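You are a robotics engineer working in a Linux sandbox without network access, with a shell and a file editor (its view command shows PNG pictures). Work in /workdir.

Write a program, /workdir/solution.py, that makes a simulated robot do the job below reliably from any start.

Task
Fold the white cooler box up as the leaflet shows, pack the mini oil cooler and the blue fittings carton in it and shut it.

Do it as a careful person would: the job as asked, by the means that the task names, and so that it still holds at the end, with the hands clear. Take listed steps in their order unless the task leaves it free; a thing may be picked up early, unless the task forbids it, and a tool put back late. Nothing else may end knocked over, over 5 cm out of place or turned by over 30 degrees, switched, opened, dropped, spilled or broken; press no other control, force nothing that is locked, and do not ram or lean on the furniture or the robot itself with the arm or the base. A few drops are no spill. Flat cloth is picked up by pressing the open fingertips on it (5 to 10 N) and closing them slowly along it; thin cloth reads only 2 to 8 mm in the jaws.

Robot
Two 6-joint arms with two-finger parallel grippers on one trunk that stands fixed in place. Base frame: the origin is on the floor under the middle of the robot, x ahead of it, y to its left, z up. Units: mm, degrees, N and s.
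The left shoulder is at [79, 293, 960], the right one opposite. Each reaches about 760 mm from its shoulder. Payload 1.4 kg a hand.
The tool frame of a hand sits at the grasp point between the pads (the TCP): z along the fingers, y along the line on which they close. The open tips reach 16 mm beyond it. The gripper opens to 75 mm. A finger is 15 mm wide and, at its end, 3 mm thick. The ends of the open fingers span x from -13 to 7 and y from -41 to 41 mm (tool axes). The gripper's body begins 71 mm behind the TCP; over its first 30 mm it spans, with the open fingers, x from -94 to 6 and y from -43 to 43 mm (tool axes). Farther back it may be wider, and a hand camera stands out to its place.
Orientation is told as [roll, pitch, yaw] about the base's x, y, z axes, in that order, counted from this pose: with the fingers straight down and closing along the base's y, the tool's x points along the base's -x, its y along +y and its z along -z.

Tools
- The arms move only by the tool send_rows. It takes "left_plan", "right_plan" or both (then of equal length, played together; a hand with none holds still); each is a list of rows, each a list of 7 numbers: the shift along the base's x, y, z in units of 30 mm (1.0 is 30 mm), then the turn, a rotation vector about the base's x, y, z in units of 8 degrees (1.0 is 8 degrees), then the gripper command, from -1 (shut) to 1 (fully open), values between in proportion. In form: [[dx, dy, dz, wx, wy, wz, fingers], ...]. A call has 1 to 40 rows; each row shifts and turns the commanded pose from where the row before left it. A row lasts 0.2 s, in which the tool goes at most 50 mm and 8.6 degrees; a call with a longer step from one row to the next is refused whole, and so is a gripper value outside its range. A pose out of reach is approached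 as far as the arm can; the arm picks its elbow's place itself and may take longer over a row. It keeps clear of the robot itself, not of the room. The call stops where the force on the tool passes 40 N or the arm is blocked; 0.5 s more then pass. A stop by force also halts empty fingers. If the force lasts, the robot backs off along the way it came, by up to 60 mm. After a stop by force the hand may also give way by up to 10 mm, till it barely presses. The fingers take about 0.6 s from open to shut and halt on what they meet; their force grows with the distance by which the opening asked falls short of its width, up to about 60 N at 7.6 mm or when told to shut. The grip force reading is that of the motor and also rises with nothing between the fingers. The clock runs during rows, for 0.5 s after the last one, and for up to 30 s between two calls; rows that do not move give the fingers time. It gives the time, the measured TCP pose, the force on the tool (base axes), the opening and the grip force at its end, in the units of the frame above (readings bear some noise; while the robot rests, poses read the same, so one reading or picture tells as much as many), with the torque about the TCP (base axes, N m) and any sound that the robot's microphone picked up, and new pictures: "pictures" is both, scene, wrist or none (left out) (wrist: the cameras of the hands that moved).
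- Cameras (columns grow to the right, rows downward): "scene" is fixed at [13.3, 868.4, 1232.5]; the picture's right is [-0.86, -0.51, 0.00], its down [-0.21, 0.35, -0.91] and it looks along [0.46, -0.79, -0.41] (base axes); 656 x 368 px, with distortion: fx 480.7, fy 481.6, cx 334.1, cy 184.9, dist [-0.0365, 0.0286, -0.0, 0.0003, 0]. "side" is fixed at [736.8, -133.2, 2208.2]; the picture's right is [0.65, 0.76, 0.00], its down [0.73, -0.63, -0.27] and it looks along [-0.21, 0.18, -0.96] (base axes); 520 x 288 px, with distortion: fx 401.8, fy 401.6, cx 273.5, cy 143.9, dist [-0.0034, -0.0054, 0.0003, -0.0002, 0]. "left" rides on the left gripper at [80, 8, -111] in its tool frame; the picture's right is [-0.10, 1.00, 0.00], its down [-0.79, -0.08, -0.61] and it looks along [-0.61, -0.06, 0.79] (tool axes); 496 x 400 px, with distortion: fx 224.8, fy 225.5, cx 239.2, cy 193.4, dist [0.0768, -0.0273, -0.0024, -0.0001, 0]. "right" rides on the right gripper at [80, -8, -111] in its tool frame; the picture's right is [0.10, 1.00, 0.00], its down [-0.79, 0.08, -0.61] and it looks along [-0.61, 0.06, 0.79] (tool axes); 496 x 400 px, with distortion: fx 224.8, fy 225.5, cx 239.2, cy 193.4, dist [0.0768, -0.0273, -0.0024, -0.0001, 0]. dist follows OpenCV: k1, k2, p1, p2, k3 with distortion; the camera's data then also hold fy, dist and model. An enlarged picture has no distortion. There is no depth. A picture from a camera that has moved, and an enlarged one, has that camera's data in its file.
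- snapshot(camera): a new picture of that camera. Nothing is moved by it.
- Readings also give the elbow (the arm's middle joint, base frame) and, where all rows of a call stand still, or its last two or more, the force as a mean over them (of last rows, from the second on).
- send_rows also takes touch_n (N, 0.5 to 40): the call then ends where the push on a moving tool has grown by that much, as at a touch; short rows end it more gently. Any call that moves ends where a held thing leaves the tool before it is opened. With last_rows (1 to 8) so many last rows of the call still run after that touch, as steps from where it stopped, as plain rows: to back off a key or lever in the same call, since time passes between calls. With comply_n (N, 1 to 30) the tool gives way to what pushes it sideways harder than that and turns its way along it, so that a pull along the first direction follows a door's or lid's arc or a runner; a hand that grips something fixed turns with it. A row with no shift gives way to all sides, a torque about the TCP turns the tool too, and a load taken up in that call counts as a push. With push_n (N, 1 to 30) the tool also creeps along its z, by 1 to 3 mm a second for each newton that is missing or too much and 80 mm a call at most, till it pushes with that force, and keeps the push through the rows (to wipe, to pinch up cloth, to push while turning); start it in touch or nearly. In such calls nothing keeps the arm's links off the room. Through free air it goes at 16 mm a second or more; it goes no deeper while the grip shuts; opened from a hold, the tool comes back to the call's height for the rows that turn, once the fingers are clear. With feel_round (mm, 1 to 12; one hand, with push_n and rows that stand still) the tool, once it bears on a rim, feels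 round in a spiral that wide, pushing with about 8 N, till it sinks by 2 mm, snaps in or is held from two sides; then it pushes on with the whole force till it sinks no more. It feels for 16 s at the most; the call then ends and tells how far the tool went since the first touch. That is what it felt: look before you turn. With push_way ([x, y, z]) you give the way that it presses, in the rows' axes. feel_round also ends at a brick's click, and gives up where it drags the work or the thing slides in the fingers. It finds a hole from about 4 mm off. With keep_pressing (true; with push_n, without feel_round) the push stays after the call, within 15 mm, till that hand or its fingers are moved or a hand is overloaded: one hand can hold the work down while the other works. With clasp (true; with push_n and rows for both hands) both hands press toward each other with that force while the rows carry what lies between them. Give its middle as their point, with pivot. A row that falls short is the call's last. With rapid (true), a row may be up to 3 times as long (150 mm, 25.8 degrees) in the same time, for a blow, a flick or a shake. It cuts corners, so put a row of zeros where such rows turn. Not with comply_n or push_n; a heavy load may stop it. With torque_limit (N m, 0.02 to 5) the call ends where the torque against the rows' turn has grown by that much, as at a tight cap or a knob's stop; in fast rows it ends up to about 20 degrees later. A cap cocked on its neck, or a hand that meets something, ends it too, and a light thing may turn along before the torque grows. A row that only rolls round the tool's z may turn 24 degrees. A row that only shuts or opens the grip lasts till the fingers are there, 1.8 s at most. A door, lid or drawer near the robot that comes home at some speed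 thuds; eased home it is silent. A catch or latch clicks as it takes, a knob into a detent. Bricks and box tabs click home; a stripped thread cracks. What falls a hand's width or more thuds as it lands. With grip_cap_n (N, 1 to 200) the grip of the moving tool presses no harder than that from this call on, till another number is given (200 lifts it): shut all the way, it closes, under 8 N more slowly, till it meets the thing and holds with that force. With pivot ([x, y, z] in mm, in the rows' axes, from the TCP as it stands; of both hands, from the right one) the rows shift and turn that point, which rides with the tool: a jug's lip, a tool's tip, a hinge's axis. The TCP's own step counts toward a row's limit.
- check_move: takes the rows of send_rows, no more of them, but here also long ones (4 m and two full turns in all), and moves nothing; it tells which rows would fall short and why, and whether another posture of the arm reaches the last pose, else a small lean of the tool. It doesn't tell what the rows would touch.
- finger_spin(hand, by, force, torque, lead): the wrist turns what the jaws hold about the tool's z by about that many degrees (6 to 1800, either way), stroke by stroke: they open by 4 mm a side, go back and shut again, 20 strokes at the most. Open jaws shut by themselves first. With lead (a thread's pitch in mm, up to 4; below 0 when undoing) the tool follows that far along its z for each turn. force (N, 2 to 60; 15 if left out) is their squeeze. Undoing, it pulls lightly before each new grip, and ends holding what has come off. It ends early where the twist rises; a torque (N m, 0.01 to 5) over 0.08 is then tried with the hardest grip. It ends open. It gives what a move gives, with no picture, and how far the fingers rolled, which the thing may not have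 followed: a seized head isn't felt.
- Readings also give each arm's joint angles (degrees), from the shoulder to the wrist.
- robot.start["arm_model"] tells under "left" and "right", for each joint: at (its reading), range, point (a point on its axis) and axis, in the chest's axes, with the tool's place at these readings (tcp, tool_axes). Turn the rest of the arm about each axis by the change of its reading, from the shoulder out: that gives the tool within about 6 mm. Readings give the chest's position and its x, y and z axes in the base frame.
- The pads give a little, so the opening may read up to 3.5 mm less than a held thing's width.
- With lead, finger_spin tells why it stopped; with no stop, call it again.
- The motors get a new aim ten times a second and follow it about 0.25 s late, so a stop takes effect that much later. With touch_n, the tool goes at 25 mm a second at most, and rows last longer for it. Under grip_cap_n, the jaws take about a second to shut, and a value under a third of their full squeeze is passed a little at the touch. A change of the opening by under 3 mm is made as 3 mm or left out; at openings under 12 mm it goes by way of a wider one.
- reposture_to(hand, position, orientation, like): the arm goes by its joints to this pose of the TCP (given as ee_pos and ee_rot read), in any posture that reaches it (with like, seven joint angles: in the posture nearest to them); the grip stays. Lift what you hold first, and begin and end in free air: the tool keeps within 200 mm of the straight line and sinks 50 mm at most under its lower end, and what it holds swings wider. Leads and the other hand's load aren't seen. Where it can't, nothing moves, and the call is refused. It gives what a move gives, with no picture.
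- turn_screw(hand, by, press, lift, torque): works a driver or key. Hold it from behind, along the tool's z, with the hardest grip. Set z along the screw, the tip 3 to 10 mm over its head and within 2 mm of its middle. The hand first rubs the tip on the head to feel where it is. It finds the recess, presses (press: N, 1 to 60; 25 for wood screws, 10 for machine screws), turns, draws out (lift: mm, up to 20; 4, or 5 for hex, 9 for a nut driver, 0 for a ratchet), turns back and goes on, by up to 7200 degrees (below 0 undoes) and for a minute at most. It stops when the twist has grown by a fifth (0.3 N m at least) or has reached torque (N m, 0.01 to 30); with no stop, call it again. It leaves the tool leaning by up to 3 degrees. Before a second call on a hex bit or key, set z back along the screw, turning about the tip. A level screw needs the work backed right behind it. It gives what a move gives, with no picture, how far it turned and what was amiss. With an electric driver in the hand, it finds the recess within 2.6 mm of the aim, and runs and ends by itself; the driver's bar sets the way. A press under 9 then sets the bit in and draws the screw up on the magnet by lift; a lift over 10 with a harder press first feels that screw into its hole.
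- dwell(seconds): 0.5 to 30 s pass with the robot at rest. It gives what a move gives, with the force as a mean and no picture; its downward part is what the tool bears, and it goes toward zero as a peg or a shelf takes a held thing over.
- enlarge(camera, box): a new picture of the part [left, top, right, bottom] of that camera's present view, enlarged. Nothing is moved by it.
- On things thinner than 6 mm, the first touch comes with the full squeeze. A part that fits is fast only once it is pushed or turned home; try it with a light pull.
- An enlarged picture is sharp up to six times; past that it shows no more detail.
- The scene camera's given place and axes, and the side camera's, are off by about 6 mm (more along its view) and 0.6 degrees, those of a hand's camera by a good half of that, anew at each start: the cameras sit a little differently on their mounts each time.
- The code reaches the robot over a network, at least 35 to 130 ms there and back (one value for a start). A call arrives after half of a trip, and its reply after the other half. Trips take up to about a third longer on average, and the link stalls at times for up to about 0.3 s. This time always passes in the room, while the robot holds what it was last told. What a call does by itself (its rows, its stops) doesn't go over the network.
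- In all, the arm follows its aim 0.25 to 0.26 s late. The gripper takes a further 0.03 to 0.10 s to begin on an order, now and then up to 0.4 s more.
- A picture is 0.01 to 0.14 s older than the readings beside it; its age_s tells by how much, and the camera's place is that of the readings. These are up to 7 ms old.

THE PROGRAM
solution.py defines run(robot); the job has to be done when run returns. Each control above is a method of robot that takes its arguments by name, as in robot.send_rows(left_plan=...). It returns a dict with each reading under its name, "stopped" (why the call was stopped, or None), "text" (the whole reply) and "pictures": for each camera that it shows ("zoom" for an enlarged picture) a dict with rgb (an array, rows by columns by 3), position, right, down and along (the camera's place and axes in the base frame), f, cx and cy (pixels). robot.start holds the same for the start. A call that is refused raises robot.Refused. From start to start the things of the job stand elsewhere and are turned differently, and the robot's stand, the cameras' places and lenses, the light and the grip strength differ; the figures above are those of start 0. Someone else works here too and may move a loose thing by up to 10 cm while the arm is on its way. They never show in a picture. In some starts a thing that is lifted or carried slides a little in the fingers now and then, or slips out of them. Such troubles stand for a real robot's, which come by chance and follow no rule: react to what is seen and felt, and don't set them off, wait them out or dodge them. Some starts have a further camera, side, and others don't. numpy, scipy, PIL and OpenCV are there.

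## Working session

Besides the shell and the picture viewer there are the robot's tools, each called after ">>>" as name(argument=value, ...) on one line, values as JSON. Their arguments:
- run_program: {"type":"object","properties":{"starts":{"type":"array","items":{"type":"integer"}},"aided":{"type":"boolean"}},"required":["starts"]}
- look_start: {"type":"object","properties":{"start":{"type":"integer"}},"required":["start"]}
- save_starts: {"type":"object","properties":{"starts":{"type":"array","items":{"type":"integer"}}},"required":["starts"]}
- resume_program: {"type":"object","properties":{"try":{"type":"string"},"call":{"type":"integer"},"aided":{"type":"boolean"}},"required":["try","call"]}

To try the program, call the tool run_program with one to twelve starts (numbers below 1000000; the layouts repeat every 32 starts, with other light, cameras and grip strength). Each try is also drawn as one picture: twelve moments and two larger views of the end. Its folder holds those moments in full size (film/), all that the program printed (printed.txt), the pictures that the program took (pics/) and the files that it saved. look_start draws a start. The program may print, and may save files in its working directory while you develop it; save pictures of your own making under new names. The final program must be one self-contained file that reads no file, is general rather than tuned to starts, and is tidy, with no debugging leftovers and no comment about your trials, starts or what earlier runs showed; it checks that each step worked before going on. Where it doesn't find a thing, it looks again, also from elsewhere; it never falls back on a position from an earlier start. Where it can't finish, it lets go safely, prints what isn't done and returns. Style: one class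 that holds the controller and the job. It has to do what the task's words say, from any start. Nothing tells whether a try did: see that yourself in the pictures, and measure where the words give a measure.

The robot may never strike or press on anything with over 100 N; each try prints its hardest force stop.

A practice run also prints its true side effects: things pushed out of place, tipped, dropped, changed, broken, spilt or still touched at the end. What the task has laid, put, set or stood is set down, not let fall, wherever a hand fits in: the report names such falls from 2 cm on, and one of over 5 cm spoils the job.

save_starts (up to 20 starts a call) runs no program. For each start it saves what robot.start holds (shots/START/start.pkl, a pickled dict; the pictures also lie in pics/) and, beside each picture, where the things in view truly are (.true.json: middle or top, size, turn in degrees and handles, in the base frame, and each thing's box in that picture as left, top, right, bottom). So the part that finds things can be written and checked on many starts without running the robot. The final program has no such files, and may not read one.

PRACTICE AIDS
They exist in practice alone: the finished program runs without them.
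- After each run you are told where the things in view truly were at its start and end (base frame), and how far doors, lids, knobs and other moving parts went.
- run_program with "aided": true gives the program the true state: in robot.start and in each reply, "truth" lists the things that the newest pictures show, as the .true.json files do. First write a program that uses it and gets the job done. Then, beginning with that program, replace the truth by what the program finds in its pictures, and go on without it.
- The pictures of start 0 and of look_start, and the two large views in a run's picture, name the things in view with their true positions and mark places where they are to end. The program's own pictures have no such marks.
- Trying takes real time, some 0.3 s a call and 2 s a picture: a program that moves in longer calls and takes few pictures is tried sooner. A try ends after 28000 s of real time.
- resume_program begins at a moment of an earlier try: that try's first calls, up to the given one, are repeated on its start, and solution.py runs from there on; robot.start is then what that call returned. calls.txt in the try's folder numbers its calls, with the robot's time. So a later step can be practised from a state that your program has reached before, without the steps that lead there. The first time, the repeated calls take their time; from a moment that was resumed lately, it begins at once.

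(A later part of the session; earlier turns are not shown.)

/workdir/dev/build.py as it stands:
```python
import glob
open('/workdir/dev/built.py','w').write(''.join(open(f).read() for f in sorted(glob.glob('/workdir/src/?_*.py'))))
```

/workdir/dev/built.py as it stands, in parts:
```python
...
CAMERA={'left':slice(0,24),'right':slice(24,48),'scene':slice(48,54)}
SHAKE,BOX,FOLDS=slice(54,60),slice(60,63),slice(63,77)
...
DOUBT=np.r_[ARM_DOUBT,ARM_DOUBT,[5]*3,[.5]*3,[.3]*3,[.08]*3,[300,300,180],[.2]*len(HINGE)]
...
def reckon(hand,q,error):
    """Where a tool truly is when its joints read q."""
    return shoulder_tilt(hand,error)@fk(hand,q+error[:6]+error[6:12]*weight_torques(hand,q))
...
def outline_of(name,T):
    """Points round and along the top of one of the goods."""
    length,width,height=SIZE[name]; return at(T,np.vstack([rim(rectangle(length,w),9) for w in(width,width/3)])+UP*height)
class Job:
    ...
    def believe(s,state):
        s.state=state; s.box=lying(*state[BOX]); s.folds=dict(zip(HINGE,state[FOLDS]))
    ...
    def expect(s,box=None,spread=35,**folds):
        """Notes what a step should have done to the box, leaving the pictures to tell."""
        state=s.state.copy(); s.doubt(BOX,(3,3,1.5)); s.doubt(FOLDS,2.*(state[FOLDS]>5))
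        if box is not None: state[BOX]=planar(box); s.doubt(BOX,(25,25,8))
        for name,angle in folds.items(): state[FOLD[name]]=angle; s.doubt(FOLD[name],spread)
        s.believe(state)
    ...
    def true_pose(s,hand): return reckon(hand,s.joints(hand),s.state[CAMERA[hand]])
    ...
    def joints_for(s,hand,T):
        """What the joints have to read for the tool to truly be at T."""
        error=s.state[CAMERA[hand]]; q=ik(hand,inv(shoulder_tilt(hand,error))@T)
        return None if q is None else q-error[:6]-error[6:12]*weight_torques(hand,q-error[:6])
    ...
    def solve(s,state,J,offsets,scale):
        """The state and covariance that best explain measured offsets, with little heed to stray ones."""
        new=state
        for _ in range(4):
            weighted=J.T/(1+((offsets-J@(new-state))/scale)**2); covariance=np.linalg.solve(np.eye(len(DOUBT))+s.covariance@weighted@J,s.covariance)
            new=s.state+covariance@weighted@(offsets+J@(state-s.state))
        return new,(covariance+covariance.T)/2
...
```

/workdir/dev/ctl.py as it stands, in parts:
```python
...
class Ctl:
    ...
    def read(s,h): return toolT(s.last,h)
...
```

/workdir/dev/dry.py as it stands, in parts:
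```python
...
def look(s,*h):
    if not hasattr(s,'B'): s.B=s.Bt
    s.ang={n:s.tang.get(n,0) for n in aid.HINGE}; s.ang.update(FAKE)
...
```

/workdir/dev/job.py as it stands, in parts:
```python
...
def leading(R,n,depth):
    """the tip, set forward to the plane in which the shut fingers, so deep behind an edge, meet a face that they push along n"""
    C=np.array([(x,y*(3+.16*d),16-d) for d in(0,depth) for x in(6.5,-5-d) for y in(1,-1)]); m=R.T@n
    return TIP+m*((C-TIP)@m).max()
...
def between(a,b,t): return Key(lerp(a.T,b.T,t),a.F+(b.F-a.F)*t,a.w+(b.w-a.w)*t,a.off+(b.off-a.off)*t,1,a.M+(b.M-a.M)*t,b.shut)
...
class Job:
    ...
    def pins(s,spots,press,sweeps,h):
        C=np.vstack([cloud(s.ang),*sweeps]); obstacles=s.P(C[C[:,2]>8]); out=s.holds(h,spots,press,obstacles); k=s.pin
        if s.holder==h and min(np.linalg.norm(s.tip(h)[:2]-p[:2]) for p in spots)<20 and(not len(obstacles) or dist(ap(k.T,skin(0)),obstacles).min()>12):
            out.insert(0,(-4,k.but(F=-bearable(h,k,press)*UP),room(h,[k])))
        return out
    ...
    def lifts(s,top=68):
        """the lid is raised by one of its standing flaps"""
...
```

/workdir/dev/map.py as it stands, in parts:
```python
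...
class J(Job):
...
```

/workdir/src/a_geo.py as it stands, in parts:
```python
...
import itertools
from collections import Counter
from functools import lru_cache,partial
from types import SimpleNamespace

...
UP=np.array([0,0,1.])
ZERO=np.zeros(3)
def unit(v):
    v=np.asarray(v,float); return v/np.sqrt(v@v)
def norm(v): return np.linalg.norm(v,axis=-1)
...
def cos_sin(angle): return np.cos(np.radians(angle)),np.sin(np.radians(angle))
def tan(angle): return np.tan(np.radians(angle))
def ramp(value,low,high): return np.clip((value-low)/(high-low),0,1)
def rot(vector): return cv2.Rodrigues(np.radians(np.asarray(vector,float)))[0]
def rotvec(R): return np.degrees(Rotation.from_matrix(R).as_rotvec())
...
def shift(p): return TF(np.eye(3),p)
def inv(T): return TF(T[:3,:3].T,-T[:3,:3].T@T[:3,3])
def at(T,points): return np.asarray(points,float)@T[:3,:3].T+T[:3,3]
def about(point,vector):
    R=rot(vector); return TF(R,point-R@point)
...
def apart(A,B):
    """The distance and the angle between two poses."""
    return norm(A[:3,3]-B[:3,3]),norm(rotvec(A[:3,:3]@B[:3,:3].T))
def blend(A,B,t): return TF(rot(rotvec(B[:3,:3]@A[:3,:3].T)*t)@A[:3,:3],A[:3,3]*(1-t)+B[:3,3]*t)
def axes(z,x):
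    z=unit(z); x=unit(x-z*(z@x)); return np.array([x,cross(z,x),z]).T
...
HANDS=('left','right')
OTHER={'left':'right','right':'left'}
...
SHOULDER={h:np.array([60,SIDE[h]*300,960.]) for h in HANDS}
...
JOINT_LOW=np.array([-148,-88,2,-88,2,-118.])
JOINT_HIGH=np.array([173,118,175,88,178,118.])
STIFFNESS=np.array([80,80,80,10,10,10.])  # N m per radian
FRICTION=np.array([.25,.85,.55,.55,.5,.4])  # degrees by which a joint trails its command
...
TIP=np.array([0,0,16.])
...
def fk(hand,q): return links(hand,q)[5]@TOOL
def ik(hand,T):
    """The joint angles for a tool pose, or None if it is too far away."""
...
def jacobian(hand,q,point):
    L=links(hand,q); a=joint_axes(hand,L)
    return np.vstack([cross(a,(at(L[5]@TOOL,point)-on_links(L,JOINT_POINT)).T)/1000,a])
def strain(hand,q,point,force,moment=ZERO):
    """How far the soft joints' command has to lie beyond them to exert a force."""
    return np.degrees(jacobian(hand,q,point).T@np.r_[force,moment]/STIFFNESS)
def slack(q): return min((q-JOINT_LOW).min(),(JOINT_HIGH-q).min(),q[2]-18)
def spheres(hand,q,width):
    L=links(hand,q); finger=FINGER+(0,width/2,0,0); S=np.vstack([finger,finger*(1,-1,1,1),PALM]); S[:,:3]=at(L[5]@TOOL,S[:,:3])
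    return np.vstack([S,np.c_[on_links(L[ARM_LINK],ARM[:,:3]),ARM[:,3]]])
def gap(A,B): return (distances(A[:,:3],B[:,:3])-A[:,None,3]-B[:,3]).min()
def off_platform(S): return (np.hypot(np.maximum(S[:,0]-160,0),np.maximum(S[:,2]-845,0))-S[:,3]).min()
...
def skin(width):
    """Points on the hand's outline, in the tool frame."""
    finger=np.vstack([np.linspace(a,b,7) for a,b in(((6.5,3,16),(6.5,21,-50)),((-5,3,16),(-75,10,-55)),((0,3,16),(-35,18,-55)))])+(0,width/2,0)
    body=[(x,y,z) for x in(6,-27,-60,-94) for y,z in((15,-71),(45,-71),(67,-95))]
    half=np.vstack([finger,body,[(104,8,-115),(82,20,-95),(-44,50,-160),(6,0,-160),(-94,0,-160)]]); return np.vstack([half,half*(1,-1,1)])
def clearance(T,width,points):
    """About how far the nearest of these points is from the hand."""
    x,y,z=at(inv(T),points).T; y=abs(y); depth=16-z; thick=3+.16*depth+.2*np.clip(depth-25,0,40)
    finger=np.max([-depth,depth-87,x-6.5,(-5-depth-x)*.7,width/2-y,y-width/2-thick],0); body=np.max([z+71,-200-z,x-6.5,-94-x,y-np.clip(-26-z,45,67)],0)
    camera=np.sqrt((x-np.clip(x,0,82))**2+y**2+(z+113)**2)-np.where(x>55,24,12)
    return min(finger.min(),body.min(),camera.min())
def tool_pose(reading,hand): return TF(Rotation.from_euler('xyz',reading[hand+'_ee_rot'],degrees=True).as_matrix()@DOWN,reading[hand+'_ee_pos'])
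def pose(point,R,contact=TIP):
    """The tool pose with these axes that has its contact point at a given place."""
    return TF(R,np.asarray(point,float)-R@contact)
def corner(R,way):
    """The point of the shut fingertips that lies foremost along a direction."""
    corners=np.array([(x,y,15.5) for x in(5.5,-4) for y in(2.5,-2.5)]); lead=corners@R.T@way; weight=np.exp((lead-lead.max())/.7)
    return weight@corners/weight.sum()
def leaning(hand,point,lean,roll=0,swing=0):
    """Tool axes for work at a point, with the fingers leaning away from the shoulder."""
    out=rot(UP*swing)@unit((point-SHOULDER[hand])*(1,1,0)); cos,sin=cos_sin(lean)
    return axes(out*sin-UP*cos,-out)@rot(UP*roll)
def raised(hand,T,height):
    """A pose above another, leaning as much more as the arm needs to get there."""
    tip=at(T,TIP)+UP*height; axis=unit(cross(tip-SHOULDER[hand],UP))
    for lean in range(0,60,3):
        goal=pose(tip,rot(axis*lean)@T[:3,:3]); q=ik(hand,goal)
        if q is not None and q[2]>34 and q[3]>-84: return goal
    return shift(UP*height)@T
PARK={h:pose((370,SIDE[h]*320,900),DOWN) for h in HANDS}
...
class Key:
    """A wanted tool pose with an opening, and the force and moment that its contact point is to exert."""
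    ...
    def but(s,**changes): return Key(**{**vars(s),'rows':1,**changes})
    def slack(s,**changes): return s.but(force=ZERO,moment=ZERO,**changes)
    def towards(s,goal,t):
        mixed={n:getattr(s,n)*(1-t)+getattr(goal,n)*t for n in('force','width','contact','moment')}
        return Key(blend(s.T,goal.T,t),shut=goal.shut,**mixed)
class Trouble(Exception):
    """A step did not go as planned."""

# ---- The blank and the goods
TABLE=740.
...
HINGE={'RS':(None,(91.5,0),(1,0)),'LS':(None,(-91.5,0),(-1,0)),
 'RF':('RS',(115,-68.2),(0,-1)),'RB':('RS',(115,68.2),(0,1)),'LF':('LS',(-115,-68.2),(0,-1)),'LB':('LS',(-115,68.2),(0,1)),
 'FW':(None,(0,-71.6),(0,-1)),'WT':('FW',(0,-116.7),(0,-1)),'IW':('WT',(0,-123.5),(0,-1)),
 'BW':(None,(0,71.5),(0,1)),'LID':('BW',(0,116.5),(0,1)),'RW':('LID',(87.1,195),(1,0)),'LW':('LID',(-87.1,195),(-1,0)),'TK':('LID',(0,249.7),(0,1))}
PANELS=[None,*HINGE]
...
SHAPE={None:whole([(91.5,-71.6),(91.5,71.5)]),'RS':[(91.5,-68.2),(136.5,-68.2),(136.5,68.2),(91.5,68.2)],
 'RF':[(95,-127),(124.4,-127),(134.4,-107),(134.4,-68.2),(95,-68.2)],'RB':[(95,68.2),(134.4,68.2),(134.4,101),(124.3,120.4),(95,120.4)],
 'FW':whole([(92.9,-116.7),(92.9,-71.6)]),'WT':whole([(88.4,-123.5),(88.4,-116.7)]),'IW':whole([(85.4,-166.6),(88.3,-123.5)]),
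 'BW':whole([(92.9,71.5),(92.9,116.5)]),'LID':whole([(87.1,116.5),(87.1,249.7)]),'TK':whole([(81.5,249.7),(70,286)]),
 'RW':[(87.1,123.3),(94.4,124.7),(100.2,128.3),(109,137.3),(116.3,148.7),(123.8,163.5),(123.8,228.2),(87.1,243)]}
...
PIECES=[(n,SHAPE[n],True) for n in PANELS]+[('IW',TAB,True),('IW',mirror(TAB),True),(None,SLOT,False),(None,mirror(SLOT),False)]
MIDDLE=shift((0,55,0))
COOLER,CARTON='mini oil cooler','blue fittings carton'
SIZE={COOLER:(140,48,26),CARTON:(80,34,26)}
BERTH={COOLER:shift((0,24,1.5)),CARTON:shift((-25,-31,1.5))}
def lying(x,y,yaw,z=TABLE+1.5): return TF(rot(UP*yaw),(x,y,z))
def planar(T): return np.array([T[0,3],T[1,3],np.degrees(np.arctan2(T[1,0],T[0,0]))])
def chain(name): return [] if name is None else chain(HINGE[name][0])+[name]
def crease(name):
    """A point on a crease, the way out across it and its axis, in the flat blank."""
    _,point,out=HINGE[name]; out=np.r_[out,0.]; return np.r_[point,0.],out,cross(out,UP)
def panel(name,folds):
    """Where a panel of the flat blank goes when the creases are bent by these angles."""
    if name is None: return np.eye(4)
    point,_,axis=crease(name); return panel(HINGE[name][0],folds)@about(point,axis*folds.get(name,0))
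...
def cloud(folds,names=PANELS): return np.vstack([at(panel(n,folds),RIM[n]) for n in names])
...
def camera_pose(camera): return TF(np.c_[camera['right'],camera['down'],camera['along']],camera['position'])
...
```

```bash
cd /workdir
python3 - <<'E'
import re
p='/workdir/src/a_geo.py'; t=open(p).read()
t=t.replace('''def leaning(hand''','''def leading(R,way,depth):
    """The tip, set forward to where the shut fingers meet an edge that they push along a direction, so far up."""
    corners=np.array([(x,y*(3+.16*d),-d) for d in(0,depth) for x in(6.5,-5-d) for y in(1,-1)]); way=R.T@way
    return TIP+way*(corners@way).max()
def leaning(hand''')
t=t.replace('''class Trouble(Exception):
    """A step did not go as planned."""
''','''def pressing(point,R,force=ZERO,**more):
    """A key that has the lowest corner of the shut fingertips at a point."""
    contact=corner(R,-UP); return Key(pose(point,R,contact),force,0,contact,**more)
def touch_down(key): return [key.slack(T=shift(UP*14)@key.T),key.but(force=-1.5*UP,rows=4),key.but(rows=3)]
def bearable(hand,key,press):
    """The downward force, up to the one wanted, that the soft joints give within their travel."""
    q=ik(hand,key.T)
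    if q is None: return 0
    give=apart(fk(hand,q+strain(hand,q,key.contact,-20*UP)),key.T)[0]/20
    return min(press,112/give,13000/norm((key.T[:3,3]-SHOULDER[hand])[:2]))
def variants(make,*arguments,**choices):
    """All ways of calling make, as (cost, call). Each choice maps its values to what they cost."""
    found=[]
    for combination in itertools.product(*(choice.items() for choice in choices.values())):
        values,costs=zip(*combination); found.append((sum(costs),partial(make,*arguments,**dict(zip(choices,values)))))
    return found
def spread(cost,*values):
    """A choice between zero and these values both ways, at a cost for each unit."""
    return {0:0,**{value*sign:value*cost for value in values for sign in(1,-1)}}
EITHER={1:0,-1:0}
class Trouble(Exception):
    """A step did not go as planned and is to be tried again."""
class Unfinished(Exception):
    """The job can't go on."""
''')
t=t.replace('''def panel(name,folds):''','''def flap_length(name):
    point,out,_=crease(name); return max((np.array(SHAPE[name])-point[:2])@out[:2])
def panel(name,folds):''')
t=t.replace('''def planar(T)''','''def between(box,goal,t): return blend(box@MIDDLE,goal@MIDDLE,t)@inv(MIDDLE)
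def planar(T)''')
open(p,'w').write(t)
E
cat > src/c_head.py <<'E'
class Job:
    """The controller and the job."""
    def __init__(s,robot):
        s.robot=robot; s.last=dict(robot.start); s.clicks=0; s.tried=Counter()
        s.mounts={h:inv(tool_pose(s.last,h))@camera_pose(robot.start['pictures'][h]) for h in HANDS}
        state=np.zeros(len(DOUBT)); state[BOX]=(450,50,0); s.covariance=np.diag(DOUBT**2); s.believe(state)
        s.card={}; s.goods={}; s.furniture=np.zeros((0,3))
        s.commanded,s.key,s.bias,s.pins={},{},{},{}; s.lag={h:np.zeros(6) for h in HANDS}; s.load=None; s.anchor(*HANDS)
    def call(s,name,**arguments):
        reply=getattr(s.robot,name)(**arguments); s.last.update(reply); s.clicks+=str(reply.get('heard')).count('click')
        return reply
    def width(s,hand): return s.last[hand+'_width']
    def on_box(s,*point): return at(s.box,point)
    def box_way(s,*vector): return s.box[:3,:3]@vector
E
cat > src/e_move.py <<'E'

    # ---- Moving the soft arms

    def anchor(s,*hands):
        """Takes the hands' commands up from where they are."""
        for hand in hands:
            s.commanded[hand]=tool_pose(s.last,hand); s.key[hand]=Key(s.true_pose(hand),width=s.width(hand)); s.bias[hand]=np.zeros(6)
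    def command(s,hand,key):
        """The pose to command for the arm to come to rest at a key and exert its force."""
        q,before=s.joints_for(hand,key.T),s.joints_for(hand,s.key[hand].T)
        if q is None: raise Trouble('a pose is out of reach')
        if before is not None: s.lag[hand]=np.clip(s.lag[hand]+(q-before)/.15,-1,1)
        s.key[hand]=key; give=strain(hand,q,key.contact,key.force,key.moment); give*=min(1,108/(apart(fk(hand,q+give),fk(hand,q))[0]+1))
        friction=FRICTION*s.lag[hand]*ramp(norm(key.force),14,0)
        return fk(hand,np.clip(q+give+friction+s.bias[hand],JOINT_LOW+.4,JOINT_HIGH-.4))
    def play(s,plans,**options):
        """Takes each hand through its keys, one to a row where the rows' limits allow."""
        if any(s.joints_for(hand,key.T) is None for hand,keys in plans.items() for key in keys): raise Trouble('a pose is out of reach')
        rows={hand:[] for hand in plans}; total=0
        for i in range(max(map(len,plans.values()))):
            steps={}
            for hand,keys in plans.items():
                was,T=s.commanded[hand],s.command(hand,keys[min(i,len(keys)-1)]); s.commanded[hand]=T
                steps[hand]=np.r_[(T[:3,3]-was[:3,3])/30,rotvec(T[:3,:3]@was[:3,:3].T)/8]
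            count=1+int(max(max(norm(step[:3])/1.64,norm(step[3:])/1.06) for step in steps.values())); total+=count
            for hand,step in steps.items():
                fingers=-1 if s.key[hand].shut else np.clip(s.key[hand].width/37.5-1,-1,1); rows[hand]+=[np.r_[step/count,fingers].tolist()]*count
        for i in range(0,total,40):
            reply=s.call('send_rows',**{hand+'_plan':rows[hand][i:i+40] for hand in plans},**options)
            why=reply['stopped'] or next((name for name in reply if 'out of reach' in name),None)
            if why: s.anchor(*plans); raise Trouble(why)
    def rows(s,hand,keys,step=30):
        start,found=s.key[hand],[]
        for key in keys:
            distance,angle=apart(start.T,key.T); count=max(key.rows,int(np.ceil(max(distance/step,angle/7))))
            found+=[start.towards(key,(i+1)/count) for i in range(count)]; start=key
        return found
    def move(s,hand,*keys,**options):
        """Moves one hand. The other, if it pins the box down, bears part of the sideways load."""
        rows=s.rows(hand,keys); pin=s.pins.get(OTHER[hand]); plans={hand:rows}
        if pin: plans[OTHER[hand]]=[pin.but(force=pin.force-.45*row.force*(1,1,0)) for row in rows]
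        s.play(plans,**options)
    def miss(s,hand):
        key=s.key[hand]; return at(key.T,key.contact)-at(s.true_pose(hand),key.contact)
    def exerted(s,hand):
        key=s.key[hand]; J=jacobian(hand,s.joints(hand),key.contact)[:3]
        return key.force+np.linalg.solve(J/STIFFNESS@J.T*1000,s.miss(hand))
    def settle(s,hand,tolerance=1.5,tries=2):
        """Corrects the command by what the joints fall short."""
        for _ in range(tries):
            if norm(s.miss(hand))>tolerance: s.bias[hand]+=.8*(s.joints_for(hand,s.key[hand].T)-s.joints(hand)); s.play({hand:[s.key[hand]]})
    def hover(s,hand,key):
        """A key above this one, clear of the box."""
        height=max(70,cloud(s.folds)[:,2].max()+27)+TABLE-at(key.T,TIP)[2]
        return key.slack(T=raised(hand,key.T,max(height,0)))
    def rise(s):
        plans={}; s.pins={}
        for hand,key in s.key.items():
            above=s.hover(hand,key)
            if apart(above.T,key.T)[0]>3: plans[hand]=s.rows(hand,[key.slack(rows=2)]*bool(key.force.any())+[above])
        if plans: s.play(plans)
    def let_go(s):
        """Sets down what a hand carries, opens it, draws the fingers back along themselves and lifts both hands."""
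        for hand,key in s.key.items():
            if hand==s.load and s.width(hand)>15:
                with suppress(Trouble): s.move(hand,key.slack(T=shift(UP*(TABLE+6-at(key.T,TIP)[2]))@key.T,shut=True),touch_n=6)
            if at(s.key[hand].T,TIP)[2]<TABLE+cloud(s.folds)[:,2].max()+25:
                key=s.key[hand].slack(shut=False,width=0 if hand in s.pins else min(75,s.width(hand)+12),rows=3)
                with suppress(Trouble): s.play({hand:s.rows(hand,[key,key.but(T=shift(UP*8)@key.T@shift((0,0,-25)),rows=3)])},grip_cap_n=200)
        s.load=None
        with suppress(Trouble): s.rise()
    def sweep(s,start,goal):
        """The rows that take the joints straight from keys to others, and how much room the arms have on the way."""
        ends={h:[s.joints_for(h,keys.get(h,start[h]).T) for keys in(start,goal)] for h in HANDS}; count=1
        if any(q is None for pair in ends.values() for q in pair): raise Trouble('a pose is out of reach')
        while True:
            joints={h:np.linspace(*ends[h],count+1) for h in HANDS}; poses={h:[reckon(h,q,s.state[CAMERA[h]]) for q in joints[h]] for h in goal}
            if all(np.less(apart(*pair),(46,8)).all() for path in poses.values() for pair in zip(path,path[1:])): break
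            count+=1+count//8
        plans={}
        for hand,path in poses.items():
            heights=np.array([at(T,TIP)[2] for T in path]); lifts=np.maximum(0,np.linspace(heights[0],heights[-1],count+1)-heights)
            plans[hand]=[goal[hand].but(T=shift(UP*lift)@T) for T,lift in zip(path[1:-1],lifts[1:])]+[goal[hand]]
        arms=[[spheres(h,joints[h][i+1],max(start[h].width,goal.get(h,start[h]).width)) for h in HANDS] for i in range(count)]
        return plans,min(min(gap(*pair),off_platform(np.vstack(pair))+10) for pair in arms)
    def goto(s,goal):
        """Goes through free air, by way of the parking places if the arms would meet."""
        park={h:goal[h].but(T=PARK[h]) for h in goal}; best=(-np.inf,)
        for route in[[goal],*([{h:park[h]},{OTHER[h]:goal[OTHER[h]]},{h:goal[h]}] for h in goal if len(goal)>1),[park,goal]]:
            legs=[s.sweep({**s.key,**ChainMap(*route[:i][::-1])},leg) for i,leg in enumerate(route)]; room=min(room for _,room in legs)
            if room>best[0]+3: best=(room,legs)
            if room>6: break
        for hand in goal: s.bias[hand]=np.zeros(6)
        for plans,_ in best[1]: s.play(plans)
E
sed -i 's/^from collections import Counter/from collections import ChainMap,Counter\nfrom contextlib import suppress/' src/a_geo.py
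cat > src/f_plan.py <<'E'

    # ---- Choosing postures

    def obstacles(s,ignore=(),*swept):
        """Points on whatever stands up from the table, and on what a step will sweep, in the base frame."""
        box=np.vstack([cloud(s.folds,[n for n in PANELS if n not in ignore or n is None]),*swept])
        return np.vstack([at(s.box,box[box[:,2]>8]),s.furniture,*(outline_of(n,T) for n,T in s.goods.items() if n not in ignore)])
    def room(s,hand,keys,obstacles,margin=4):
        """For each key the spheres that the arm takes up, and what the posture costs; None if there is no room for it."""
        joints,taken=[],[]
        for key in keys:
            q=s.joints_for(hand,key.T)
            if q is None or slack(q)<4 or q[2]<30: return None
            joints.append(q)
        for key,q in zip(keys,joints):
            outline=skin(round(key.width)); loaded=q+strain(hand,q,key.contact,key.force)
            if slack(loaded)<1.5 or(at(key.T,outline)[:,2]+.12*(outline[:,2]-16)).min()<TABLE-3.5: return None
            if key.force[2]<-8 and(at(key.T,key.contact)[:2]<s.edges+12).any(): return None
            taken.append(np.vstack([spheres(hand,q,key.width),spheres(hand,loaded,key.width)]))
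            if off_platform(taken[-1])<3 or len(obstacles) and clearance(key.T,key.width,obstacles)<margin: return None
        return np.array(taken),max(0,20-min(map(slack,joints)))*.5
    def postures(s,options,ignore=(),hands=HANDS):
        """The options that have room, from the cheapest on: (least cost from here on, cost, hand, maker of the keys, spheres)."""
        obstacles=s.obstacles(ignore); rated=[(cost+8*s.tried[label(hand,make)],hand,make) for cost,make in options for hand in hands]
        for cost,hand,make in sorted(rated,key=itemgetter(0)):
            found=s.room(hand,make(),obstacles)
            if found: yield cost,cost+found[1],hand,make,found[0]
    def choose(s,options,ignore=(),pins=None,hands=HANDS):
        """The best posture, as (hand, maker of its keys, key with which the other hand pins the box or None)."""
        best=(np.inf,); pins=pins and lru_cache(pins)
        for least,cost,hand,make,taken in s.postures(options,ignore,hands):
            for more,pin,beside in pins(OTHER[hand]) if pins else[(0,None,None)]:
                if cost+more>=best[0]: break
                distance=gap(np.vstack(taken),beside[0]) if pin else 50; total=cost+more+max(0,50-distance)*.5
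                if distance>0 and total<best[0]: best=(total,hand,make,pin)
            if least>best[0]-2: break
        if len(best)==1: raise Trouble('no posture has room')
        return best[1:]
    def pins_on(s,spots,press,swept,hand):
        """The ways for a hand to press on one of these spots of the box, from the best on: (cost, key, spheres)."""
        obstacles=s.obstacles(SIZE,*swept); found=[]
        for(i,spot),lean,swing,roll in itertools.product(enumerate(spots),(8,20,32,44,54),(0,-30,30,-60,60),(0,-45,45,-90,90)):
            point=s.on_box(*np.r_[spot,1.5][:3]); key=pressing(point,leaning(hand,point,lean,roll,swing)); force=bearable(hand,key,press); key.force=-force*UP
            room=force and s.room(hand,[key],obstacles,10)
            if room: found.append((i*1.5+lean*.1+abs(swing)*.05+abs(roll)*.02+(press-force)*1.2,key,room[0]))
        return sorted(found,key=itemgetter(0))
    def begin(s,options,ignore=(),pins=None):
        """Chooses a posture, pins the box if need be and brings the hand to its first key. Gives the hand and its keys."""
        hand,make,pin=s.choose(options,ignore,pins); other=OTHER[hand]; s.tried[label(hand,make)]+=1; was,first=s.box,make()[0]
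        s.rise(); s.goto({hand:s.hover(hand,first),other:s.hover(other,pin) if pin else Key(PARK[other],width=s.key[other].width)})
        s.check(*[other]*bool(pin),hand,goods=[name for name in SIZE if name in ignore])
        if np.greater(apart(make()[0].T,first.T),(14,7)).any(): raise Trouble('things have moved')
        if pin:
            pin=pin.but(T=s.box@inv(was)@pin.T); keys=touch_down(pin)
            s.move(other,keys[0]); s.settle(other); s.move(other,*keys[1:]); s.pins[other]=pin
        s.move(hand,make()[0]); s.settle(hand); s.look(hand); keys=make(); s.move(hand,keys[0]); s.settle(hand)
        return hand,keys
E
cat > src/g_steps.py <<'E'

    # ---- The steps. Each has a maker of keys, whose arguments span the postures to choose from: the place along
    # a crease, the fingers' tilt along it, and which way round the hand is (spin).

    def crease_line(s,name,along=0):
        point,out,axis=crease(name); return at(s.box,point+axis*along),s.box_way(*out),s.box_way(*axis)
    def nip_keys(s,name,along,tilt,spin,top):
        """One fingertip presses beside a crease, the other's pad takes the lying flap by its edge and swings it up."""
        point,out,axis=s.crease_line(name,along*spin); inset,press=(8,24) if name=='IW' else(6,22); wide=flap_length(name)+inset+7
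        def key(angle,width,press=0,side=0,outer=0,up=0,**more):
            cos,sin=cos_sin(angle); R=axes(out*sin-UP*cos+axis*tan(tilt),spin*axis)
            contact=np.array([corner(R,-UP)[0],-np.sign(R[:,1]@out)*(width/2+1.5+np.clip(angle/5,-1.5,1.5)),16])
            return Key(pose(point-out*inset+UP*(up+1.5),R,contact),-press*UP-side*out,width,contact,moment=-axis*outer*width/1000,**more)
        grip=partial(key,width=wide-9,press=press,side=press*.22,shut=True)
        return [key(-3,wide,up=12),key(-3,wide,1.5,rows=4),key(-3,wide,press,outer=6,rows=3),grip(-3,outer=4,rows=6),grip(top/2,outer=-4),grip(top,outer=-4),
                key(top,wide+5,press,rows=2),key(top-15,wide+8,rows=2),key(0,wide+8,up=35)]
    def nips(s,name):
        along,top=({18:0},{34:0}) if name=='IW' else(spread(.05,SPAN[name]),{50:0,42:3,34:6})
        return variants(s.nip_keys,name,along=along,tilt=spread(.4,7),spin=EITHER,top=top),[n for n in HINGE if name in chain(n) or name=='IW' and n in('RF','LF')]
    def nip(s,name):
        hand,keys=s.begin(*s.nips(name)); s.expect(**{name:20})
        s.move(hand,*keys[1:3]); s.move(hand,*keys[3:6],grip_cap_n=13); s.move(hand,*keys[6:],grip_cap_n=200)
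    def turn_keys(s,name,along,tilt,spin,skew):
        """A flap is gripped by its faces and bent beyond the angle that it is to keep."""
        point,out,axis=s.crease_line(name,along); length=flap_length(name); depth=length*.75-13.7; start,over=s.folds[name],OVERBEND[name]; rest=.64*over-7; far=min(over,142)
        def key(angle,width,radius=length-depth,off=0,press=0,lag=0,**more):
            cos,sin=cos_sin(angle); flap=out*cos+UP*sin; fingers=-rot(-axis*lag)@flap; R=axes(fingers+axis*tan(tilt),spin*axis); contact=corner(R,fingers)*(1,0,1)
            return Key(pose(point+flap*radius+(UP*cos-out*sin)*off,R,contact),-press*UP,width,contact,**more)
        first=max(start+skew,40); cos,sin=cos_sin(first-start); radius,off=length*cos-depth,6.5-length*sin; grip=partial(key,width=3,shut=True,press=3); last=min(over,154)
        return [key(first,22,radius+depth+6,off),key(first,22,radius,off,rows=4),grip(first,press=0,rows=5),*map(grip,np.linspace(first,far-4,3)[1:]),
                grip(last,press=26 if over>140 else 3,lag=last-far,rows=5),grip(far-8,rows=3),grip(rest),key(rest,20,rows=2),key(rest,20,length+12)]
    def turns(s,name):
        return variants(s.turn_keys,name,along=spread(.05,SPAN[name]),tilt=spread(.2,12,25,35),spin=EITHER,skew={15:0,28:2.6}),[n for n in HINGE if name in chain(n)]
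    def turn(s,name):
        hand,keys=s.begin(*s.turns(name)); over=OVERBEND[name]; s.expect(**{name:.64*over-7}); s.move(hand,keys[1]); s.move(hand,*keys[2:5],grip_cap_n=50)
        if s.width(hand)<1: raise Trouble('the flap is not in the fingers')
        s.move(hand,keys[5],grip_cap_n=50 if over<150 else 14); s.call('dwell',seconds=1 if name=='TK' else 6); s.move(hand,*keys[6:],grip_cap_n=40)
    def ear_keys(s,name,tilt,spin,gain,over):
        """An ear is gripped from above and turned in."""
        side,(x,y),(_,out)=HINGE[name]; way=np.sign(x); start,stands=s.folds[name],s.folds[side]
        def key(angle,width,place=None,upright=88,depth=15,**more):
            frame=lambda angle:s.box@panel(name,{side:upright,name:angle}); R=frame(angle)[:3,:3]@axes((-way,tan(tilt)*out,0),(0,spin*out,0))
            return Key(pose(at(frame(angle if place is None else place),(way*(134.4-depth),y+out*(31+4*(spin>0)),0)),R),width=width,**more)
        first=start+gain; rest=.57*over-2; back=max(rest,first); grip=partial(key,width=3,shut=True)
        return [key(first,30,start,stands,-14),key(first,30,start,stands,rows=3),grip(first,rows=5),*map(grip,np.linspace(first,over,6)[1:]),
                grip((over+back)/2,upright=stands),grip(back,upright=stands),key(back,20,rest,stands,rows=2),key(back,20,rest,stands,-16)]
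    def ears(s,name):
        overs={152:0,**{over:40-over*.1 for over in(120,95,70) if over>s.folds[name]*1.75+40}}
        spots=[(0,0),(50,0),(-50,0),(0,185),(0,-94),(50,185),(-50,185),(0,94),(0,265)]; swept=[cloud({**s.folds,name:angle},[name]) for angle in(45,90,150)]
        return variants(s.ear_keys,name,tilt=spread(.2,12,24),spin=EITHER,gain={0:0,28:4},over=overs),HINGE,partial(s.pins_on,spots,12,swept)
    def ear(s,name):
        hand,keys=s.begin(*s.ears(name)); s.expect(**{name:85})
        s.move(hand,keys[1]); s.move(hand,*keys[2:8],grip_cap_n=30); s.call('dwell',seconds=4); s.move(hand,*keys[8:],grip_cap_n=200)
    def roll_keys(s,along,tilt,spin):
        """A fingertip goes under the inner wall and pushes it up and over the ears; then the fingers come down astride the wall and rock."""
        _,out,axis=s.crease_line('FW')
        def key(point,normal,lean,width,force=ZERO,**more):
            cos,sin=cos_sin(lean); R=axes(-out*sin-UP*cos+axis*tan(tilt),spin*axis); side=-np.sign(R[:,1]@out)
            contact=(corner(R,-UP)[0],side*(width/2+1.5+np.clip(4*side*R[:,1]@normal,-1.5,1.5)),16)
            return Key(pose(point,R,contact),force,width,contact,**more)
        def push(front,top,inner,radius,force,lean=38,behind=None,hold=0):
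            T=s.box@panel('IW',{'FW':front,'WT':top,'IW':inner}); point=at(T,(along,-123.5-radius,-1.5))
            width=0 if behind is None else(s.on_box(along,-73.1-behind,0)-point)@out/cos_sin(lean)[0]
            return key(point,T[:3,2],lean,width,T[:3,2]*force-out*hold,rows=2)
        def astride(y,z,lean,press): return key(s.on_box(along,y,z),out,lean,y+75,-press*UP-2*out,rows=4)
        def rock(angle,z,up): return shut.but(T=about(s.on_box(along,-73,z),-axis*angle)@shut.T,force=up*UP-3*out,rows=3)
        shut=astride(-65,22,0,4).but(shut=True,rows=6); loose=rock(-4,30,-3)
        return [key(s.on_box(along,-176,6),-out,38,0),key(s.on_box(along,-159,6),-out,38,0,rows=4),push(8,7,29,33,2),push(28,12,38,30,2.5),
                push(58,12,38,27,2.5),push(88,11,36,25,3),push(91,11,55,25,5,25,9),push(91,11,79,26,6,15,7,1.5),astride(-43,40,10,11),astride(-47,24,4,10),shut,
                rock(7,19,2),rock(0,19,-2),rock(-6,30,-8),rock(-12,30,-8),rock(-18,30,-8),loose,loose.slack(shut=False,width=30,rows=4)]
    def rolls(s):
        swept=[cloud({**s.folds,'FW':90,'WT':angle},['FW','IW']) for angle in(0,45,90)]
        return variants(s.roll_keys,along=spread(.05,20),tilt=spread(.15,12,25),spin=EITHER),HINGE,partial(s.pins_on,[(0,30),(40,30),(-40,30),(0,10)],22,swept)
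    def roll(s):
        hand,keys=s.begin(*s.rolls()); s.clicks=0; s.move(hand,*keys[1:4])
        for key in keys[4:8]: s.move(hand,key); s.settle(hand,4,1)
        s.move(hand,*keys[8:10]); s.move(hand,keys[10],grip_cap_n=40)
        for _ in range(3):
            if s.width(hand)>12: s.move(hand,*keys[11:13],grip_cap_n=50)
        for key in keys[13:16]:
            if s.clicks<2: s.move(hand,key,grip_cap_n=40)
        s.move(hand,keys[16]); s.move(hand,keys[17],grip_cap_n=200); s.expect(spread=3 if s.clicks else 35,FW=90,WT=80,IW=100,RS=90,LS=90,RF=90,LF=90)
    def carry_keys(s,goal,side,along,tilt,spin):
        """The box is dragged by one of its standing sides."""
        way=HINGE[side][2][0]; T=panel(side,s.folds); R=T[:3,:3]@axes((-way,tan(tilt),0),(0,spin,0))
        def key(t,width,depth=18,**more): return Key(between(s.box,goal,t)@pose(at(T,(way*(136.5-depth),along,0)),R),width=width,**more)
        return [key(0,26,-14),key(0,26,rows=3),key(0,3,rows=5,shut=True),*(key(t,3,force=-1.5*UP,shut=True,rows=2) for t in(.25,.5,.75,1)),key(1,22,rows=2),key(1,22,-14)]
    def carries(s,goal):
        return variants(s.carry_keys,goal,side={'RS':0,'LS':0},along={20:0,0:1,-25:2},tilt=spread(.1,15,30),spin=EITHER),HINGE
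    def carry(s,goal):
        hand,keys=s.begin(*s.carries(goal)); s.move(hand,keys[1]); s.expect(goal)
        s.move(hand,*keys[2:7],grip_cap_n=30); s.settle(hand,3,1); s.move(hand,*keys[7:],grip_cap_n=200)
E
cat > /tmp/ed.py <<'E'
p='/workdir/src/a_geo.py'; t=open(p).read()
t=t.replace("from types import","from operator import itemgetter\nfrom types import")
t=t.replace("EITHER={1:0,-1:0}\n","EITHER={1:0,-1:0}\ndef label(hand,make): return str((hand,make.func.__name__,make.args,make.keywords))\n")
t=t.replace("MIDDLE=shift((0,55,0))\n","""MIDDLE=shift((0,55,0))
# Card springs back, so each flap is bent this far. The tuck flap is to stay sprung, which holds the lid shut.
OVERBEND={'RS':145,'LS':145,'RW':160,'LW':160,'TK':98}
SPAN={'RS':48,'LS':48,'RW':20,'LW':20,'TK':30}
""")
open(p,'w').write(t)
E
python3 /tmp/ed.py; cat dev/map.py | head -30
```

```text
import sys; sys.path.insert(0,'/workdir/dev')
from job import *
from multiprocessing import Pool
class J(Job):
    def __init__(s,B): s.B=B; s.ang={n:0 for n in HINGE}
def reach(s,opts,skip=None):
    if skip is not None:
        b=s.solo(opts,skip); return None if b is None else (b[0],b[1])
    for c,h,m in sorted(opts,key=lambda c:c[0]):
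        if room(h,m()) is not None: return c,h
def ear(s,n):
    s.ang[n]=0
    for k in range(1,4):
        r=None
        for c,h,m in sorted(s.ears(n),key=lambda c:c[0]):
            if room(h,m()) is not None: r=m.args[-1]; break
        if r is None: return '-'
        if r>140: return str(k)
        s.ang[n]=.57*r-6.5
    return '-'
def f(a):
    s=J(boxT(*a)); al=(0,48,-48); R=[]
    for n in('RS','LS'): R+=[reach(s,s.nips(n,45,6,al,22),[n]),reach(s,s.turns(n,45,22,138,80,al),[n])]
    R+=[reach(s,s.nips('IW',43,10,(0,),24),['IW'])]
    s.ang.update(RS=80,LS=80); E=''.join(ear(s,n) for n in('RF','LF','RB','LB'))
    s.ang.update(RF=80,LF=80,RB=80,LB=80); R+=[reach(s,s.rolls())]
    o=['-' if r is None else r[1][0].upper() if r[0]<12 else r[1][0] for r in R]
    return ''.join(o[:5])+'.'+E+'.'+o[5]
if __name__=='__main__':
  with Pool(2) as p:
```

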